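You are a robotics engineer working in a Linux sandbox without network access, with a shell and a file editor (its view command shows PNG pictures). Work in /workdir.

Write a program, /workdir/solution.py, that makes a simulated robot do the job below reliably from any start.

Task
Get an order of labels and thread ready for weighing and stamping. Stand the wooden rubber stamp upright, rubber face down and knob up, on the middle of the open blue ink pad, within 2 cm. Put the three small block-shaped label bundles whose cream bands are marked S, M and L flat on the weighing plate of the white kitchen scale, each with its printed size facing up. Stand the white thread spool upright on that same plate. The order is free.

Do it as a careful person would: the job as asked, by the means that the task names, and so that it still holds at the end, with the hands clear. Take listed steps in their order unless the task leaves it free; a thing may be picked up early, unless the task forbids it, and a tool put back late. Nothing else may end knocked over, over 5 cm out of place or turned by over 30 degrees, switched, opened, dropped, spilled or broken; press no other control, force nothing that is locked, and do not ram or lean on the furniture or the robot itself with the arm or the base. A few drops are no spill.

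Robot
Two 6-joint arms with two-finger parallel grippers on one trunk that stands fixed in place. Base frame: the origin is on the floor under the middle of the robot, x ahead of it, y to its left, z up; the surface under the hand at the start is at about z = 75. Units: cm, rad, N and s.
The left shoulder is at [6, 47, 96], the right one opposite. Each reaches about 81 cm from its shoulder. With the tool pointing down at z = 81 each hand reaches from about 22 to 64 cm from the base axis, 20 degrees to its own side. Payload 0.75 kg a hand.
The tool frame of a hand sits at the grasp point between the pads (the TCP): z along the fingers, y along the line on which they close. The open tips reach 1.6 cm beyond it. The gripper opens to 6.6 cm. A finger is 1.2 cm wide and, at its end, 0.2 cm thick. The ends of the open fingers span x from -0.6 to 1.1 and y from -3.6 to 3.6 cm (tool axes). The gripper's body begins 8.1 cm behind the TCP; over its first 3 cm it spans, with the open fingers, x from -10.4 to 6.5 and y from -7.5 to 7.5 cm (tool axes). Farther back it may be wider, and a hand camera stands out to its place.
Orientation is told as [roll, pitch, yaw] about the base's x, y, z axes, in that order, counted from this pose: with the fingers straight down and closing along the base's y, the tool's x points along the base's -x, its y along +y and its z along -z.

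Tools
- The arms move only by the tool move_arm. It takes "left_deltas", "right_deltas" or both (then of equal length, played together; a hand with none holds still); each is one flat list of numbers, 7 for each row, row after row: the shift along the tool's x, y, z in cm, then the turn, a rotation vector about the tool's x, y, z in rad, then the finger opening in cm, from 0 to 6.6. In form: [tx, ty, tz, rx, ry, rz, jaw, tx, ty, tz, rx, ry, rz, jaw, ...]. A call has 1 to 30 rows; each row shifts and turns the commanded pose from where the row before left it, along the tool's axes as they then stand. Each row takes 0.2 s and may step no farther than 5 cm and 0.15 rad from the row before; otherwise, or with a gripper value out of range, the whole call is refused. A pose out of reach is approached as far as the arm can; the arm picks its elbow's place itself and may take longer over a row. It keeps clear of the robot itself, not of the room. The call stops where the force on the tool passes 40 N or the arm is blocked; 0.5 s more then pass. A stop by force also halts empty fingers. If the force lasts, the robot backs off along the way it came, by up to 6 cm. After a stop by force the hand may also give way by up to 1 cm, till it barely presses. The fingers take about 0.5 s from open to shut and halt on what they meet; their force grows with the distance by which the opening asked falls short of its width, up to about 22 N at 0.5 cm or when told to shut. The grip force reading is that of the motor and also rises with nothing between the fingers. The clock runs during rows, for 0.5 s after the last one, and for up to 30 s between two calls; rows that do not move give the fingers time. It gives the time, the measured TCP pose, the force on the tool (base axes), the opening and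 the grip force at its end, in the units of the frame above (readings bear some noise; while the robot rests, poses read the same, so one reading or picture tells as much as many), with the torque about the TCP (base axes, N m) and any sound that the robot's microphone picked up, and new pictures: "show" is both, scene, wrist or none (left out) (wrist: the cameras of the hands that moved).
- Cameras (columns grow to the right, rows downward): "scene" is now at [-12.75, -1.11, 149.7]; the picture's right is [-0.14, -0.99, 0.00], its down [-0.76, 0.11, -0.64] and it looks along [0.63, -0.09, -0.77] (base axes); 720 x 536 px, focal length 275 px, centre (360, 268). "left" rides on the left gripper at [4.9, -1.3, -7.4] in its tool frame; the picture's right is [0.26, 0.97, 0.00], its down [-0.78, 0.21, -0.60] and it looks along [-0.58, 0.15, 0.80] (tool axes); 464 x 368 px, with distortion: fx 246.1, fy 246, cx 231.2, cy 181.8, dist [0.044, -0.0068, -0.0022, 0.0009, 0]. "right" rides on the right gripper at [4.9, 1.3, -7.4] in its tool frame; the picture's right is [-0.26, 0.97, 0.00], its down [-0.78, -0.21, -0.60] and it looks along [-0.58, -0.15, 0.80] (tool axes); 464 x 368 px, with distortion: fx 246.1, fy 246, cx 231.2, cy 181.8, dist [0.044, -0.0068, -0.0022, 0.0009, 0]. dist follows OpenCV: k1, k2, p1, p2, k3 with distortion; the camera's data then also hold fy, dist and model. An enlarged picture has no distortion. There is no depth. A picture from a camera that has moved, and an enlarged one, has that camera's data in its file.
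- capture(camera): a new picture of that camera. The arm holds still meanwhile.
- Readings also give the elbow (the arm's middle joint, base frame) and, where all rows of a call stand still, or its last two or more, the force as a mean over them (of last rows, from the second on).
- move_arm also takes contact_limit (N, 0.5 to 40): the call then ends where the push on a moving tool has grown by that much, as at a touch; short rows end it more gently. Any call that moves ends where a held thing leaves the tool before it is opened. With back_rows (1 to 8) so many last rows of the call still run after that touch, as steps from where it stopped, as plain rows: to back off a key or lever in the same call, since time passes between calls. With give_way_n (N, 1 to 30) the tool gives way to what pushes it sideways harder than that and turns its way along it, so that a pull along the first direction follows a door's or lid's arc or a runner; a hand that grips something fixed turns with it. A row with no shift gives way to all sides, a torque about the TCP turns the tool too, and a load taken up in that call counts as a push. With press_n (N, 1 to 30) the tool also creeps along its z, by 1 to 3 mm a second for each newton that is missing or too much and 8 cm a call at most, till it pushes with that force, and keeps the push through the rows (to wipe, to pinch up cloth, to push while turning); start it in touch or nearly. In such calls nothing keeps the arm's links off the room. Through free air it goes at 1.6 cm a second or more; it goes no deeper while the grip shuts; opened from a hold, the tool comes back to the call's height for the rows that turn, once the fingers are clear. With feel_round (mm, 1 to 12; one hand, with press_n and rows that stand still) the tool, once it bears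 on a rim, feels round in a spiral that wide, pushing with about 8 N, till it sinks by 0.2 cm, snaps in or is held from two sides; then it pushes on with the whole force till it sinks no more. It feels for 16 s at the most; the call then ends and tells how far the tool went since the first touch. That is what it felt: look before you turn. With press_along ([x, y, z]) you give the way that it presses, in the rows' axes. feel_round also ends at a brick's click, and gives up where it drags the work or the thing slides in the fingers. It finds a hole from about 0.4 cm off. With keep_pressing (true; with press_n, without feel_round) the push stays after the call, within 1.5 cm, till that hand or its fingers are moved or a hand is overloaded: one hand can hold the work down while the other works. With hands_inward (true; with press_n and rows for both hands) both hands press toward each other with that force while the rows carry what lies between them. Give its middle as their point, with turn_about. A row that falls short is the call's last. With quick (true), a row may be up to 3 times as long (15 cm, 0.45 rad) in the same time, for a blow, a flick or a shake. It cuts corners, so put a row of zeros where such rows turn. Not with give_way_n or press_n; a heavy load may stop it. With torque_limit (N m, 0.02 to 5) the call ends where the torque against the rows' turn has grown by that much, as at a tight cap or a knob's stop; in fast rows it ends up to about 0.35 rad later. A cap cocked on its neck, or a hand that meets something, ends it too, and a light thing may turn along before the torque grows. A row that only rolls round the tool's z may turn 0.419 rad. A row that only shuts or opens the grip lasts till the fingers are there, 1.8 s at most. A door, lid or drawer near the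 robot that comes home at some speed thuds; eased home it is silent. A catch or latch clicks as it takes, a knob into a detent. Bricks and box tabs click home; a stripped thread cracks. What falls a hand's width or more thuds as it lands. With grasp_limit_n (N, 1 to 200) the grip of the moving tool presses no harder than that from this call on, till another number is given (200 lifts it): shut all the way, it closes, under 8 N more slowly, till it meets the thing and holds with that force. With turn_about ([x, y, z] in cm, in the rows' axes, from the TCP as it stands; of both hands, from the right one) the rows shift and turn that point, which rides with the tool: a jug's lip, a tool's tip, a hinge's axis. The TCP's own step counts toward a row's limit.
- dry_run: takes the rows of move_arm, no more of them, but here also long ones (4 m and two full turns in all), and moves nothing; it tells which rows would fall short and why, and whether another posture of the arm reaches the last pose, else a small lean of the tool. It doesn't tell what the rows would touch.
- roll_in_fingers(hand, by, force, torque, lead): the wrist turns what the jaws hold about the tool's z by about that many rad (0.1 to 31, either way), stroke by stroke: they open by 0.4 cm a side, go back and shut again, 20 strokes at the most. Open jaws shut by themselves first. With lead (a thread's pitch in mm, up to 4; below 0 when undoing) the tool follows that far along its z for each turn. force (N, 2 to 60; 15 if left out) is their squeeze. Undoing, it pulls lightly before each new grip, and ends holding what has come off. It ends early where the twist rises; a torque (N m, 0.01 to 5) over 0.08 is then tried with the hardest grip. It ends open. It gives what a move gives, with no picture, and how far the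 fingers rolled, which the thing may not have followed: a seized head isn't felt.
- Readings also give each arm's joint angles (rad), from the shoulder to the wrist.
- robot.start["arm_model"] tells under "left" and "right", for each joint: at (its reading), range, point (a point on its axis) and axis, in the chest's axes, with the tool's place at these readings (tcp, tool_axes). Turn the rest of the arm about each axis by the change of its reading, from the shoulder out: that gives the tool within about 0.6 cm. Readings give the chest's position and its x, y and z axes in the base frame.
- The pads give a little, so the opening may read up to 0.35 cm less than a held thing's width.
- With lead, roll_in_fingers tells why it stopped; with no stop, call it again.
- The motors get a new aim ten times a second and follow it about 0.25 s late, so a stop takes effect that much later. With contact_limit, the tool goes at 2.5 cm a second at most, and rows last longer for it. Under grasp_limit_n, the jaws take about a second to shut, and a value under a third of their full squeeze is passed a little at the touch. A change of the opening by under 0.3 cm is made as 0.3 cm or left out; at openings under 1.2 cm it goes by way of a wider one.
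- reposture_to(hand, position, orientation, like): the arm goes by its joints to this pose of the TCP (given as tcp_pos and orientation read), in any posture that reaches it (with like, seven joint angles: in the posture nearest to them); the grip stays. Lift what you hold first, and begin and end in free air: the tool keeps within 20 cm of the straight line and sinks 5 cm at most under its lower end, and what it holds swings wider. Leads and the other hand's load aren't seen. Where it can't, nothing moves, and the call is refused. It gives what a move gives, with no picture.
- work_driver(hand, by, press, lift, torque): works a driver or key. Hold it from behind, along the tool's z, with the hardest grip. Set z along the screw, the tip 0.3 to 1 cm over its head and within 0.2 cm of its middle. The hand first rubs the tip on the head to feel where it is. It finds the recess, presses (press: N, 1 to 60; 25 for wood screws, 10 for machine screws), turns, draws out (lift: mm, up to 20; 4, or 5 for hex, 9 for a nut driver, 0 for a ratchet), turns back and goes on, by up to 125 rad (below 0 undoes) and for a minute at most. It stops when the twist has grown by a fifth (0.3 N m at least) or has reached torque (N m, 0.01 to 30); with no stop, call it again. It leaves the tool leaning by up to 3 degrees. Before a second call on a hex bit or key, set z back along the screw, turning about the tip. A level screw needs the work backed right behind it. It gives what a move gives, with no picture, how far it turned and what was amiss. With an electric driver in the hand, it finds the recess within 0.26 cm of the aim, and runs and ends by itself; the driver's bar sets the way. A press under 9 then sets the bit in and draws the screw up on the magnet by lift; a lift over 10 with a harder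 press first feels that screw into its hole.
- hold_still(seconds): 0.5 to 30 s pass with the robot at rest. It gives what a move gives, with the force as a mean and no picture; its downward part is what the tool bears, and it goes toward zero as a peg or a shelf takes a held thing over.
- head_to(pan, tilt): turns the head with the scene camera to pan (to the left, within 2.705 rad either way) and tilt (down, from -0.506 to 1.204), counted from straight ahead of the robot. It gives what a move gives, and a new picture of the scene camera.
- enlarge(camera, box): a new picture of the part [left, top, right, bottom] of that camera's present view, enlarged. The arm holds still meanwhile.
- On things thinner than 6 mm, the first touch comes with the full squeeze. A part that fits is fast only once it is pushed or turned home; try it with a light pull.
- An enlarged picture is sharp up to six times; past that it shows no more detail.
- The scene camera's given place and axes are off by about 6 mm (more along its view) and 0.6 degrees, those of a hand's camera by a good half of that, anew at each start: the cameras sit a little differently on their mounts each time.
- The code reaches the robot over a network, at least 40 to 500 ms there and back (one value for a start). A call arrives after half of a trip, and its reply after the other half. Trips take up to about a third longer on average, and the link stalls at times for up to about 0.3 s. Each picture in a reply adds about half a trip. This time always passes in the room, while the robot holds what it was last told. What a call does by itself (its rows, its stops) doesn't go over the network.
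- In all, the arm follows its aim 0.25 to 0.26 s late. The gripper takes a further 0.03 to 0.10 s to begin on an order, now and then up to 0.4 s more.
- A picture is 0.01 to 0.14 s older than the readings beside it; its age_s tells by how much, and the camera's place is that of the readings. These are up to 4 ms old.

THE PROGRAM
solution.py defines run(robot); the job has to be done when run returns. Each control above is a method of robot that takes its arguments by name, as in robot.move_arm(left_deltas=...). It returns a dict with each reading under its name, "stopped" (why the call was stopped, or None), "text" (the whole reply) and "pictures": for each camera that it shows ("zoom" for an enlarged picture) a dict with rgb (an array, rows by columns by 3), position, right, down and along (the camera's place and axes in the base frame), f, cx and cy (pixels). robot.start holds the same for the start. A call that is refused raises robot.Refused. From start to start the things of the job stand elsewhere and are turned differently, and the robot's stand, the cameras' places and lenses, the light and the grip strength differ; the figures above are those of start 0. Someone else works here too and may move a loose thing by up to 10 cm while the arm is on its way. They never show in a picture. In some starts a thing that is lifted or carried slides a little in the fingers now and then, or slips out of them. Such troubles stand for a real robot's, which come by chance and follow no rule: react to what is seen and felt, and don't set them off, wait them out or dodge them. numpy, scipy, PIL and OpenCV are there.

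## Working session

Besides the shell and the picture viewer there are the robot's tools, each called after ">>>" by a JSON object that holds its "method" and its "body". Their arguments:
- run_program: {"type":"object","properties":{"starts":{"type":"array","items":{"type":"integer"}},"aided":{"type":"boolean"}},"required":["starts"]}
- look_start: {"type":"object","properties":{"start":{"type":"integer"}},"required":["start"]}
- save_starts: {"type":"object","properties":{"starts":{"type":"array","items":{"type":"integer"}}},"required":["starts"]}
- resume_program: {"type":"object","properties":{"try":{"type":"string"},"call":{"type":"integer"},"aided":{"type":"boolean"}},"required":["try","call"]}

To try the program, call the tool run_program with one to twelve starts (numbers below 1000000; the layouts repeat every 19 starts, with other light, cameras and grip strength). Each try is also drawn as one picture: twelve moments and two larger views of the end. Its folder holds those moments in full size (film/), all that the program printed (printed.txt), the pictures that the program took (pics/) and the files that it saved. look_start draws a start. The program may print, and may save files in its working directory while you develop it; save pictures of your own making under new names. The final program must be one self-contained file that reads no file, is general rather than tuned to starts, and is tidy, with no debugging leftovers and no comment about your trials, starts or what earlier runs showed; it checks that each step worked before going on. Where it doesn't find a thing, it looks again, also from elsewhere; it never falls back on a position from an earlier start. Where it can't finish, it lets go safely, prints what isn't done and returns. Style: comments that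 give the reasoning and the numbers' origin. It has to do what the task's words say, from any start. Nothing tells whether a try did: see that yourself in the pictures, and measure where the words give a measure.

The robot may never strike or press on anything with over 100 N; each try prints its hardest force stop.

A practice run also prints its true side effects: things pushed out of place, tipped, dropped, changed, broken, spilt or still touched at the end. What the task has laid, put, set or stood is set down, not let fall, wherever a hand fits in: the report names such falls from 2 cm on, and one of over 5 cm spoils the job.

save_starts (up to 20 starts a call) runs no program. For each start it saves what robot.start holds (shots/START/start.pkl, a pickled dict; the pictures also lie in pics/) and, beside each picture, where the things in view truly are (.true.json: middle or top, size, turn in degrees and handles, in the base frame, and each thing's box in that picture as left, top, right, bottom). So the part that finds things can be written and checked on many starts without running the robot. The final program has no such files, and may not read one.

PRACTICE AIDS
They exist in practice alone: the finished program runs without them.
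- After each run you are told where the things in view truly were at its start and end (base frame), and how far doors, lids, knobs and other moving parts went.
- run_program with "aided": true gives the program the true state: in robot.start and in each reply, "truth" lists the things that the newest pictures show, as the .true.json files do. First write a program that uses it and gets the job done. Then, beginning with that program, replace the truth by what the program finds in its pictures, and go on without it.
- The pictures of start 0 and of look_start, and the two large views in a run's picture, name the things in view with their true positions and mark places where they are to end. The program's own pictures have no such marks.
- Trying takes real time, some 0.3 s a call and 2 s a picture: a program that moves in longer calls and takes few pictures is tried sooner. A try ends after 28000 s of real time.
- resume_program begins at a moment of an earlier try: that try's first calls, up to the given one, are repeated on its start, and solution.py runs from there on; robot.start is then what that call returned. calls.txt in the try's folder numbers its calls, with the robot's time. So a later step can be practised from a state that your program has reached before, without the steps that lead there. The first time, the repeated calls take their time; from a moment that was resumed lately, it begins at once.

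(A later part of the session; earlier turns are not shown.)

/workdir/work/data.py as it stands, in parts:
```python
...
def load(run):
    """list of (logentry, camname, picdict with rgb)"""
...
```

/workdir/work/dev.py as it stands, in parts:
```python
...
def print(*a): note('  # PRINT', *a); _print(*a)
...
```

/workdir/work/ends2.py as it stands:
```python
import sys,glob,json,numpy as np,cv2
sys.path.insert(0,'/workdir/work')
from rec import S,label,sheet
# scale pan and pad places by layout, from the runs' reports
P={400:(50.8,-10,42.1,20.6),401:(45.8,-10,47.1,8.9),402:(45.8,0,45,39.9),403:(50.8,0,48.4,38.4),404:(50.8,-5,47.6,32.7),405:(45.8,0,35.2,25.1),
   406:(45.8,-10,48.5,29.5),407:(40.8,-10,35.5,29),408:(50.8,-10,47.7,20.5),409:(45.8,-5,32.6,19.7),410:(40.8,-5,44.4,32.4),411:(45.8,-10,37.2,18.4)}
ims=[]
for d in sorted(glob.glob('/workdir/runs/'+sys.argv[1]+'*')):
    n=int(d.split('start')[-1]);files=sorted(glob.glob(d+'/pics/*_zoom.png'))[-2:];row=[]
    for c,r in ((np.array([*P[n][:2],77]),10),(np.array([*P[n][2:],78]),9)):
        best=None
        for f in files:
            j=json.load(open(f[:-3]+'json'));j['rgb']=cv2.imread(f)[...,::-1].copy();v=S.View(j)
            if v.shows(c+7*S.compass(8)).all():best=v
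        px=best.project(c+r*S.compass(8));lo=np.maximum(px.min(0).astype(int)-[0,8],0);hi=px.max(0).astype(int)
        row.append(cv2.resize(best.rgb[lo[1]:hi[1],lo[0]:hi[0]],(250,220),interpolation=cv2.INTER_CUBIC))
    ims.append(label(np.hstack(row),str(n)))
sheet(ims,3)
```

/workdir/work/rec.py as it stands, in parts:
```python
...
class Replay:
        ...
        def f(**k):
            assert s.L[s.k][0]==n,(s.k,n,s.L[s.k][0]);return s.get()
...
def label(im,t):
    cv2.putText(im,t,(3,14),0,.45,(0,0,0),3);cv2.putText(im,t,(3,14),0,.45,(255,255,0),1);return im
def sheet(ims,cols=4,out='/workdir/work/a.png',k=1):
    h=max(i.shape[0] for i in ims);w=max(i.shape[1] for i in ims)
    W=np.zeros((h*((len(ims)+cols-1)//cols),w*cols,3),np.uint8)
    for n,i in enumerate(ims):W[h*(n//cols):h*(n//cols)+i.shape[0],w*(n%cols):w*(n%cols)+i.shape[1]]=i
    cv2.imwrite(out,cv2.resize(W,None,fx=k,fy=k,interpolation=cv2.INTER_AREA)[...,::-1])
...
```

View /workdir/work/a.png

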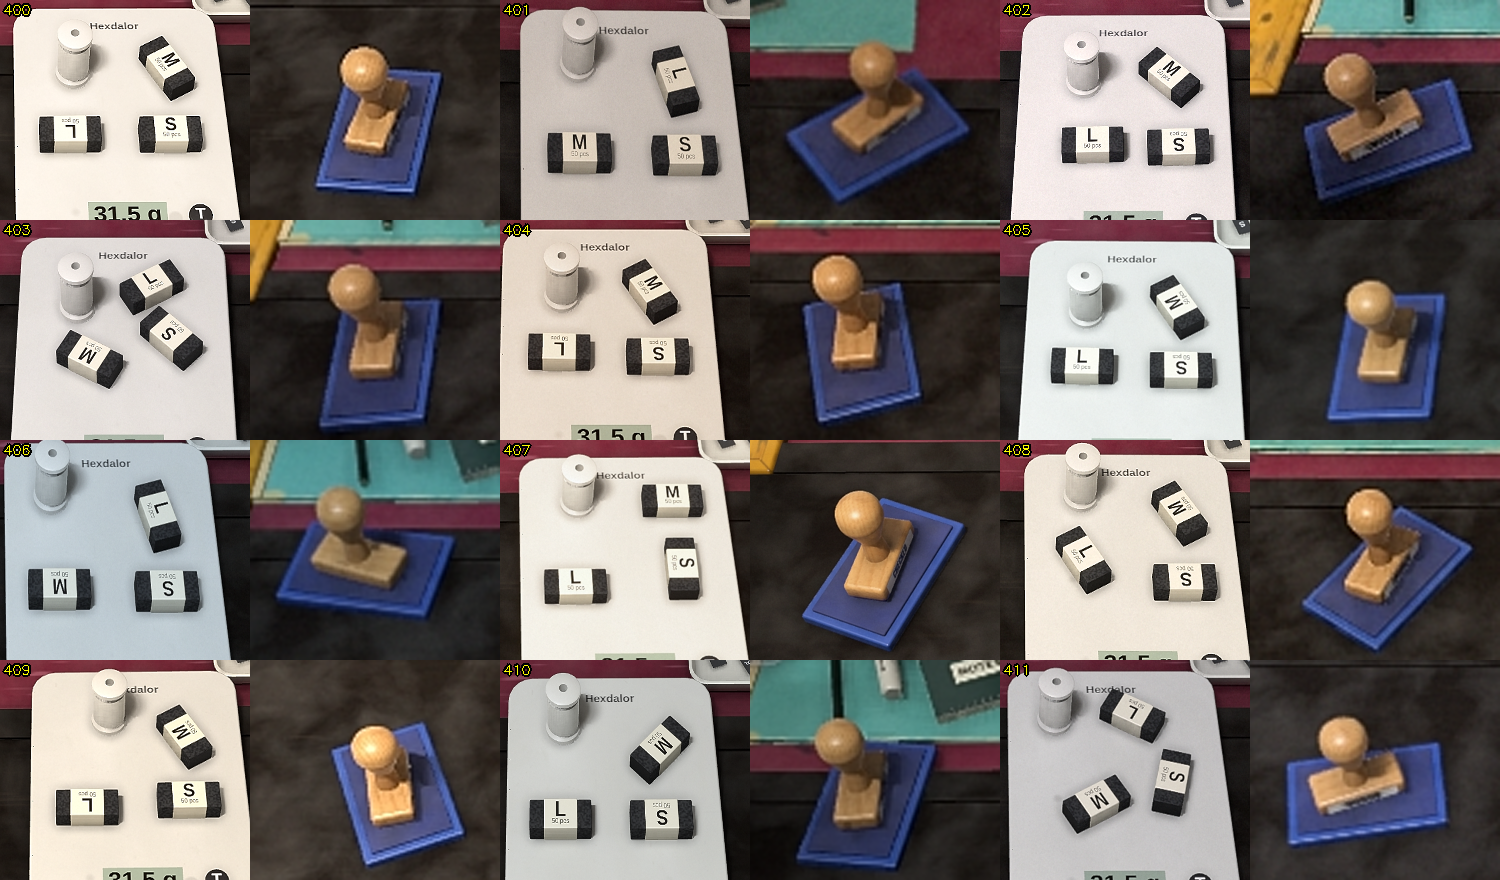

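>>> {"method": "run_program", "body": {"starts": [412,413,414,415,416,417,418], "aided": false}}

```text
start 412: the program ran to its end; ended at 298 s after 173 calls; force stops 0; side effects: none; picture: runs/023_start412/film.png
truly, at the start (base frame, cm): rubber stamp middle [30.2, 7.9, 78.9], turned 0.0 degrees; ink pad middle [43.8, 17.1, 75.6], turned -93.0 degrees; label bundle middle [35.6, -20.9, 75.7], turned -179.0 degrees; kitchen scale pan top [40.8, -5.0, 76.8], turned -90.0 degrees; label bundle middle [28.0, -28.6, 75.7], turned -66.0 degrees; label bundle middle [44.9, -22.3, 75.7], turned -71.0 degrees; thread spool middle [21.7, 10.2, 77.1], turned -144.0 degrees; kitchen scale tare button middle [30.4, -10.5, 76.9], slid to -0.0 (shut 0.0, open 0.2); size label middle [53.1, -23.5, 74.9], turned -16.0 degrees; size label middle [53.6, -20.4, 74.9], turned 21.0 degrees; size label middle [53.1, -17.5, 74.9], turned 26.0 degrees; size label middle [53.2, -26.5, 74.9], turned 0.0 degrees; kitchen scale middle [39.0, -5.0, 75.9], turned -90.0 degrees; size label middle [53.7, -14.5, 74.9], turned 19.0 degrees; size label middle [53.8, -29.5, 74.9], turned 20.0 degrees; size label middle [57.5, -20.4, 74.9], turned -2.0 degrees
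truly, at the end (base frame, cm): rubber stamp middle [43.6, 16.9, 80.0], turned 77.0 degrees; ink pad middle [43.8, 17.1, 75.6], turned -93.0 degrees; label bundle middle [36.9, -9.0, 77.5], turned -90.0 degrees; kitchen scale pan top [40.8, -5.0, 76.8], turned -90.0 degrees; label bundle middle [45.0, -9.0, 77.5], turned -91.0 degrees; label bundle middle [40.9, -8.9, 77.5], turned -90.0 degrees; thread spool middle [37.1, -1.1, 78.9], turned -54.0 degrees; size label middle [53.8, -29.5, 74.9], turned 20.0 degrees; pen middle [58.7, 38.0, 75.3], turned 14.0 degrees; size label middle [53.2, -26.5, 74.9], turned 0.0 degrees; marker middle [60.6, 34.5, 75.9], turned -70.0 degrees; size label middle [53.1, -23.5, 74.9], turned -16.0 degrees; size label middle [57.7, -29.5, 74.9], turned -21.0 degrees; kitchen scale tare button middle [30.4, -10.5, 76.9], slid to -0.0 (shut 0.0, open 0.2); notebook middle [58.5, 27.3, 75.4], turned -158.0 degrees; size label middle [53.6, -20.4, 74.9], turned 21.0 degrees
truly, parts that move: kitchen scale tare button slides from 0 (shut) to 2 (open) mm: -0 at the start, -0 to -0 on the way, -0 at the end
trouble: bundle L is not where it was
done

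start 413: the program ran to its end; ended at 268 s after 174 calls; force stops 0; side effects: none; picture: runs/023_start413/film.png
truly, at the start (base frame, cm): rubber stamp middle [43.9, 7.9, 78.9], turned 0.0 degrees; ink pad middle [45.9, 20.1, 75.6], turned -96.0 degrees; label bundle middle [47.2, -26.5, 75.7], turned 169.0 degrees; kitchen scale pan top [45.8, -10.0, 76.8], turned -90.0 degrees; label bundle middle [32.9, -24.9, 75.7], turned -72.0 degrees; label bundle middle [35.1, -35.0, 75.7], turned -46.0 degrees; thread spool middle [28.3, -0.8, 77.1], turned 93.0 degrees; kitchen scale tare button middle [35.4, -15.5, 76.9], slid to -0.0 (shut 0.0, open 0.2); kitchen scale middle [44.0, -10.0, 75.9], turned -90.0 degrees; size label middle [58.1, -28.5, 74.9], turned -16.0 degrees; size label middle [58.2, -31.5, 74.9], turned 0.0 degrees; size label middle [58.6, -25.4, 74.9], turned 21.0 degrees; size label middle [58.1, -22.5, 74.9], turned 26.0 degrees; size label middle [58.8, -34.5, 74.9], turned 20.0 degrees; size label middle [58.7, -19.5, 74.9], turned 19.0 degrees; size label middle [62.2, -31.5, 74.9], turned -34.0 degrees
truly, at the end (base frame, cm): rubber stamp middle [45.9, 20.2, 80.0], turned 77.0 degrees; ink pad middle [45.9, 20.1, 75.6], turned -96.0 degrees; label bundle middle [43.8, -14.1, 77.5], turned 179.0 degrees; kitchen scale pan top [45.8, -10.0, 76.8], turned -90.0 degrees; label bundle middle [41.9, -6.0, 77.5], turned -90.0 degrees; label bundle middle [50.0, -13.8, 77.5], turned -91.0 degrees; thread spool middle [50.1, -5.8, 78.9], turned 18.0 degrees; kitchen scale tare button middle [35.4, -15.5, 76.9], slid to -0.0 (shut 0.0, open 0.2); size label middle [58.8, -34.5, 74.9], turned 20.0 degrees;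 size label middle [62.7, -34.5, 74.9], turned -21.0 degrees; size label middle [58.6, -25.4, 74.9], turned 21.0 degrees; size label middle [62.2, -31.5, 74.9], turned -34.0 degrees; pink rag middle [57.0, 70.7, 75.2], its own corners [[53.3, 75.8, 75.0], [52.9, 65.6, 75.1], [56.8, 63.6, 75.4], [63.6, 75.8, 75.4]], 75% lying open
truly, parts that move: kitchen scale tare button slides from 0 (shut) to 2 (open) mm: -0 at the start, -0 to -0 on the way, -0 at the end
done

start 414: the program ran to its end; ended at 275 s after 183 calls; force stops 0; side effects: none; picture: runs/023_start414/film.png
truly, at the start (base frame, cm): rubber stamp middle [44.2, 8.8, 78.9], turned 0.0 degrees; ink pad middle [35.9, 24.1, 75.6], turned 152.0 degrees; label bundle middle [39.0, -27.4, 75.7], turned -135.0 degrees; kitchen scale pan top [45.8, -5.0, 76.8], turned -90.0 degrees; label bundle middle [27.5, -13.8, 75.7], turned -82.0 degrees; label bundle middle [30.2, -24.0, 75.7], turned 57.0 degrees; thread spool middle [47.8, 19.7, 77.1], turned -94.0 degrees; kitchen scale tare button middle [35.4, -10.5, 76.9], slid to -0.0 (shut 0.0, open 0.2); kitchen scale middle [44.0, -5.0, 75.9], turned -90.0 degrees; size label middle [58.1, -17.5, 74.9], turned 26.0 degrees; size label middle [58.1, -23.5, 74.9], turned -16.0 degrees; size label middle [58.6, -20.4, 74.9], turned 21.0 degrees; size label middle [58.7, -14.5, 74.9], turned 19.0 degrees; size label middle [58.2, -26.5, 74.9], turned 0.0 degrees; size label middle [58.8, -29.5, 74.9], turned 20.0 degrees; size label middle [62.5, -20.4, 74.9], turned -2.0 degrees
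truly, at the end (base frame, cm): rubber stamp middle [35.7, 24.4, 80.0], turned -16.0 degrees; ink pad middle [35.9, 24.1, 75.6], turned 152.0 degrees; label bundle middle [41.9, -9.0, 77.5], turned -89.0 degrees; kitchen scale pan top [45.8, -5.0, 76.8], turned -90.0 degrees; label bundle middle [48.1, -8.7, 77.5], turned -135.0 degrees; label bundle middle [42.2, -2.6, 77.5], turned 89.0 degrees; thread spool middle [50.5, -1.6, 78.9], turned -48.0 degrees; kitchen scale tare button middle [35.4, -10.5, 76.9], slid to -0.0 (shut 0.0, open 0.2); pen middle [63.7, 38.0, 75.3], turned 14.0 degrees
truly, parts that move: kitchen scale tare button slides from 0 (shut) to 2 (open) mm: -0 at the start, -0 to -0 on the way, -0 at the end
done

start 415: the program ran to its end; ended at 259 s after 179 calls; force stops 0; side effects: none; picture: runs/023_start415/film.png
truly, at the start (base frame, cm): rubber stamp middle [44.6, 5.3, 78.9], turned 0.0 degrees; ink pad middle [48.2, 17.1, 75.6], turned -9.0 degrees; label bundle middle [43.6, -30.2, 75.7], turned 91.0 degrees; kitchen scale pan top [45.8, -10.0, 76.8], turned -90.0 degrees; label bundle middle [36.3, -36.0, 75.7], turned 53.0 degrees; label bundle middle [34.2, -23.8, 75.7], turned 10.0 degrees; thread spool middle [33.2, 20.1, 77.1], turned 131.0 degrees; kitchen scale tare button middle [35.4, -15.5, 76.9], slid to -0.0 (shut 0.0, open 0.2); kitchen scale middle [44.0, -10.0, 75.9], turned -90.0 degrees; size label middle [58.1, -28.5, 74.9], turned -16.0 degrees; size label middle [58.1, -22.5, 74.9], turned 26.0 degrees; size label middle [58.6, -25.4, 74.9], turned 21.0 degrees; size label middle [58.2, -31.5, 74.9], turned 0.0 degrees; size label middle [58.7, -19.5, 74.9], turned 19.0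 degrees; size label middle [58.8, -34.5, 74.9], turned 20.0 degrees; size label middle [62.5, -25.4, 74.9], turned -2.0 degrees
truly, at the end (base frame, cm): rubber stamp middle [47.8, 16.9, 80.0], turned 2.0 degrees; ink pad middle [48.2, 17.1, 75.6], turned -9.0 degrees; label bundle middle [42.3, -13.9, 77.5], turned 90.0 degrees; kitchen scale pan top [45.8, -10.0, 76.8], turned -90.0 degrees; label bundle middle [42.2, -5.2, 77.5], turned 90.0 degrees; label bundle middle [47.9, -13.9, 77.5], turned 15.0 degrees; thread spool middle [46.6, -5.6, 78.9], turned -154.0 degrees; kitchen scale tare button middle [35.4, -15.5, 76.9], slid to -0.0 (shut 0.0, open 0.2); size label middle [58.8, -34.5, 74.9], turned 20.0 degrees; size label middle [58.2, -31.5, 74.9], turned 0.0 degrees; size label middle [58.1, -28.5, 74.9], turned -16.0 degrees; pink rag middle [57.0, 70.7, 75.2], its own corners [[53.3, 75.8, 75.0], [52.9, 65.6, 75.1], [56.8, 63.6, 75.4], [63.6, 75.8, 75.4]], 75% lying open
truly, parts that move: kitchen scale tare button slides from 0 (shut) to 2 (open) mm: -0 at the start, -0 to -0 on the way, -0 at the end
done

start 416: the program ran to its end; ended at 367 s after 189 calls; force stops 0; side effects: none; picture: runs/023_start416/film.png
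truly, at the start (base frame, cm): rubber stamp middle [43.2, 2.5, 78.9], turned 0.0 degrees; ink pad middle [52.1, 27.9, 75.6], turned 166.0 degrees; label bundle middle [55.3, -28.2, 75.7], turned -140.0 degrees; kitchen scale pan top [50.8, -10.0, 76.8], turned -90.0 degrees; label bundle middle [35.9, -30.8, 75.7], turned 47.0 degrees; label bundle middle [37.7, -23.9, 75.7], turned -14.0 degrees; thread spool middle [41.3, 18.9, 77.1], turned 144.0 degrees; kitchen scale tare button middle [40.4, -15.5, 76.9], slid to -0.0 (shut 0.0, open 0.2); kitchen scale middle [49.0, -10.0, 75.9], turned -90.0 degrees
truly, at the end (base frame, cm): rubber stamp middle [52.1, 27.8, 80.0], turned -2.0 degrees; ink pad middle [52.1, 27.9, 75.6], turned 167.0 degrees; label bundle middle [46.1, -13.7, 77.5], turned -90.0 degrees; kitchen scale pan top [50.8, -10.0, 76.8], turned -90.0 degrees; label bundle middle [52.9, -13.7, 77.5], turned 45.0 degrees; label bundle middle [46.4, -6.5, 77.5], turned 90.0 degrees; thread spool middle [50.5, -6.5, 78.9], turned 70.0 degrees; kitchen scale tare button middle [40.4, -15.5, 76.9], slid to -0.0 (shut 0.0, open 0.2)
truly, parts that move: kitchen scale tare button slides from 0 (shut) to 2 (open) mm: -0 at the start, -0 to -0 on the way, -0 at the end
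done

start 417: the program ran to its end; ended at 261 s after 174 calls; force stops 0; side effects: none; picture: runs/023_start417/film.png
truly, at the start (base frame, cm): rubber stamp middle [40.9, 17.7, 78.9], turned 0.0 degrees; ink pad middle [45.9, 30.0, 75.6], turned -175.0 degrees; label bundle middle [50.5, -32.8, 75.7], turned -142.0 degrees; kitchen scale pan top [45.8, -10.0, 76.8], turned -90.0 degrees; label bundle middle [34.2, -34.8, 75.7], turned -52.0 degrees; label bundle middle [41.2, -23.1, 75.7], turned -128.0 degrees; thread spool middle [47.6, 14.4, 77.1], turned 95.0 degrees; kitchen scale tare button middle [35.4, -15.5, 76.9], slid to -0.0 (shut 0.0, open 0.2); kitchen scale middle [44.0, -10.0, 75.9], turned -90.0 degrees; size label middle [58.1, -22.5, 74.9], turned 26.0 degrees; size label middle [58.6, -25.4, 74.9], turned 21.0 degrees; size label middle [58.1, -28.5, 74.9], turned -16.0 degrees; size label middle [58.7, -19.5, 74.9], turned 19.0 degrees; size label middle [58.2, -31.5, 74.9], turned 0.0 degrees; size label middle [58.8, -34.5, 74.9], turned 20.0 degrees; size label middle [62.6, -22.4, 74.9], turned -32.0 degrees
truly, at the end (base frame, cm): rubber stamp middle [46.7, 29.8, 80.0], turned 3.0 degrees; ink pad middle [45.9, 30.0, 75.6], turned -175.0 degrees; label bundle middle [42.1, -13.7, 77.5], turned -89.0 degrees; kitchen scale pan top [45.7, -10.0, 76.8], turned -90.0 degrees; label bundle middle [47.8, -14.0, 77.5], turned 1.0 degrees; label bundle middle [41.8, -5.9, 77.5], turned -89.0 degrees; thread spool middle [49.6, -6.4, 78.9], turned 34.0 degrees; kitchen scale tare button middle [35.3, -15.5, 76.9], slid to -0.0 (shut 0.0, open 0.2); size label middle [58.8, -34.5, 74.9], turned 20.0 degrees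; size label middle [58.2, -31.5, 74.9], turned 0.0 degrees; size label middle [58.1, -28.5, 74.9], turned -16.0 degrees
truly, parts that move: kitchen scale tare button slides from 0 (shut) to 2 (open) mm: -0 at the start, -0 to -0 on the way, -0 at the end
done

start 418: the program ran to its end; ended at 293 s after 176 calls; force stops 0; side effects: none; picture: runs/023_start418/film.png
truly, at the start (base frame, cm): rubber stamp middle [43.7, 13.8, 78.9], turned 0.0 degrees; ink pad middle [40.0, 23.5, 75.6], turned 129.0 degrees; label bundle middle [44.9, -20.8, 75.7], turned 15.0 degrees; kitchen scale pan top [40.8, -5.0, 76.8], turned -90.0 degrees; label bundle middle [36.2, -19.1, 75.7], turned 143.0 degrees; label bundle middle [26.7, -20.2, 75.7], turned 40.0 degrees; thread spool middle [30.7, 14.4, 77.1], turned 78.0 degrees; kitchen scale tare button middle [30.4, -10.5, 76.9], slid to -0.0 (shut 0.0, open 0.2); kitchen scale middle [39.0, -5.0, 75.9], turned -90.0 degrees; size label middle [53.1, -17.5, 74.9], turned 26.0 degrees; size label middle [53.7, -14.5, 74.9], turned 19.0 degrees; size label middle [53.6, -20.4, 74.9], turned 21.0 degrees; size label middle [53.1, -23.5, 74.9], turned -16.0 degrees; size label middle [53.2, -26.5, 74.9], turned 0.0 degrees; size label middle [57.6, -17.4, 74.9], turned -32.0 degrees; size label middle [58.0, -14.5, 74.9], turned -20.0 degrees
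truly, at the end (base frame, cm): rubber stamp middle [40.1, 23.4, 80.0], turned -40.0 degrees; ink pad middle [40.0, 23.5, 75.6], turned 129.0 degrees; label bundle middle [38.9, -8.7, 77.5], turned 0.0 degrees; kitchen scale pan top [40.8, -5.0, 76.8], turned -90.0 degrees; label bundle middle [37.2, -1.0, 77.5], turned 89.0 degrees; label bundle middle [45.0, -8.9, 77.5], turned -90.0 degrees; thread spool middle [45.0, -0.6, 78.9], turned 138.0 degrees; pen middle [58.7, 38.0, 75.3], turned 14.0 degrees; marker middle [60.6, 34.5, 75.9], turned -70.0 degrees; size label middle [57.7, -29.5, 74.9], turned -21.0 degrees; kitchen scale tare button middle [30.4, -10.5, 76.9], slid to -0.0 (shut 0.0, open 0.2); size label middle [57.2, -26.5, 74.9], turned -34.0 degrees; S and M label tub middle [66.2, 46.5, 79.0], turned -93.0 degrees; notebook middle [58.5, 27.3, 75.4], turned -158.0 degrees; size label middle [53.6, -20.4, 74.9], turned 21.0 degrees
truly, parts that move: kitchen scale tare button slides from 0 (shut) to 2 (open) mm: -0 at the start, -0 to -0 on the way, -0 at the end
trouble: bundle S is not where it was
done
```

```bash
cd /workdir; export OMP_NUM_THREADS=1; sed -i 's/^ims=\[\]/P.update({412:(40.8,-5,43.8,17.1),413:(45.8,-10,45.9,20.1),414:(45.8,-5,35.9,24.1),415:(45.8,-10,48.2,17.1),416:(50.8,-10,52.1,27.9),417:(45.8,-10,45.9,30),418:(40.8,-5,40,23.5)})\nims=[]/' work/ends2.py; python3 work/ends2.py 023; cp work/a.png work/b.png
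cmp solution.py runs/023_start412/solution.py && cmp solution.py runs/022_start400/solution.py && echo same file
grep -H trouble runs/022*/printed.txt runs/023*/printed.txt
cat > work/shift.py <<'E'
import sys,glob,json,numpy as np,cv2
sys.path.insert(0,'/workdir/work')
from rec import S,label,sheet
ims=[]
for d in ['022_start401','022_start402','022_start409','022_start410','023_start412','023_start418']:
    fs=[f for f in sorted(glob.glob('/workdir/runs/'+d+'/pics/*_zoom.png')) if json.load(open(f[:-3]+'json'))['f']<800]
    print(d,len(fs))
    ims+=[label(cv2.imread(f)[...,::-1][170:340,340:640].copy(),d[-3:]+' '+f.split('/')[-1][:3]) for f in fs[1:5]]
sheet(ims,4)
E
python3 work/shift.py
```

```text
same file
runs/022_start401/printed.txt:trouble: bundle S is not where it was
runs/022_start402/printed.txt:trouble: bundle M is not where it was
runs/022_start409/printed.txt:trouble: bundle S is not where it was
runs/022_start410/printed.txt:trouble: bundle M is not where it was
runs/022_start411/printed.txt:trouble: bundle M is not where it was
runs/023_start412/printed.txt:trouble: bundle L is not where it was
runs/023_start418/printed.txt:trouble: bundle S is not where it was
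022_start401 8
022_start402 8
022_start409 8
022_start410 8
023_start412 8
023_start418 8
```

View /workdir/work/b.png

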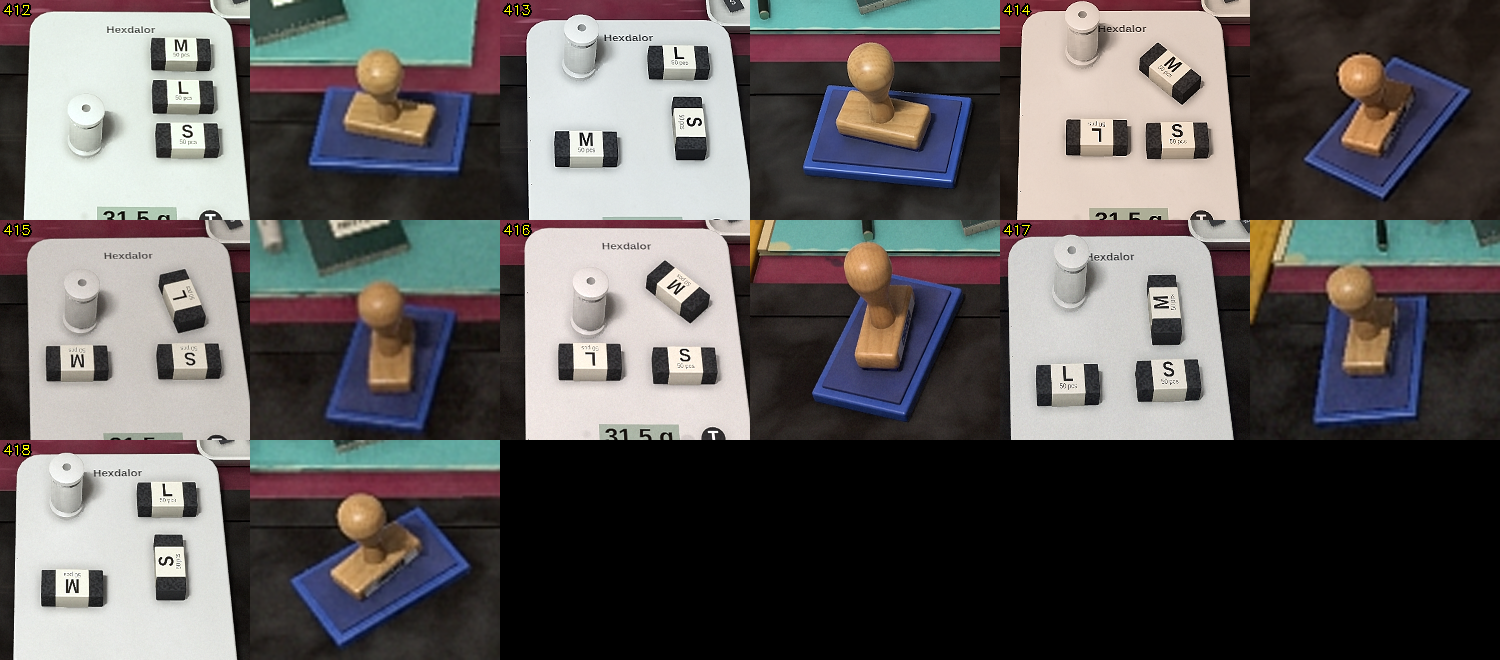

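View /workdir/work/a.png

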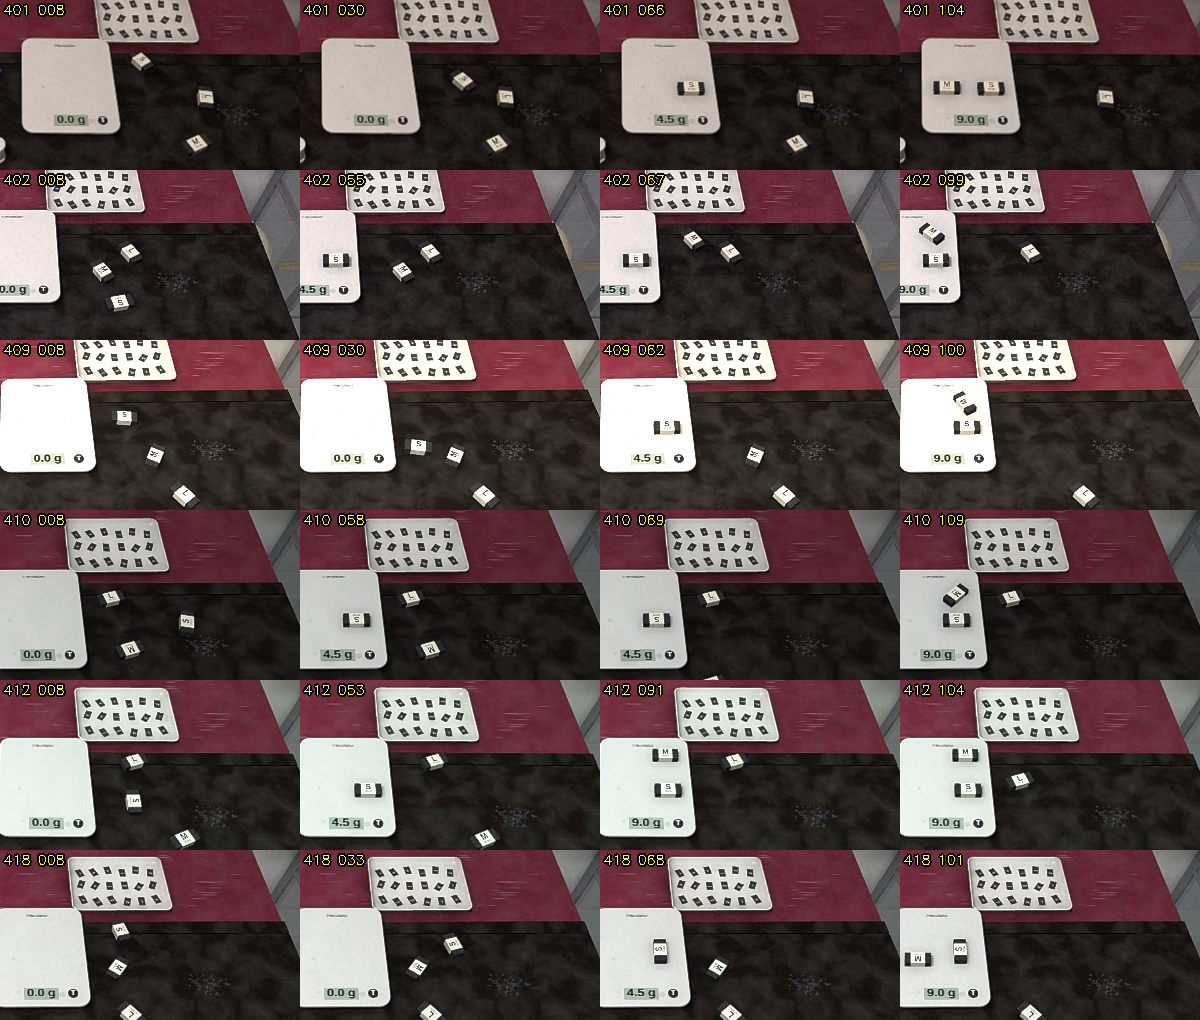

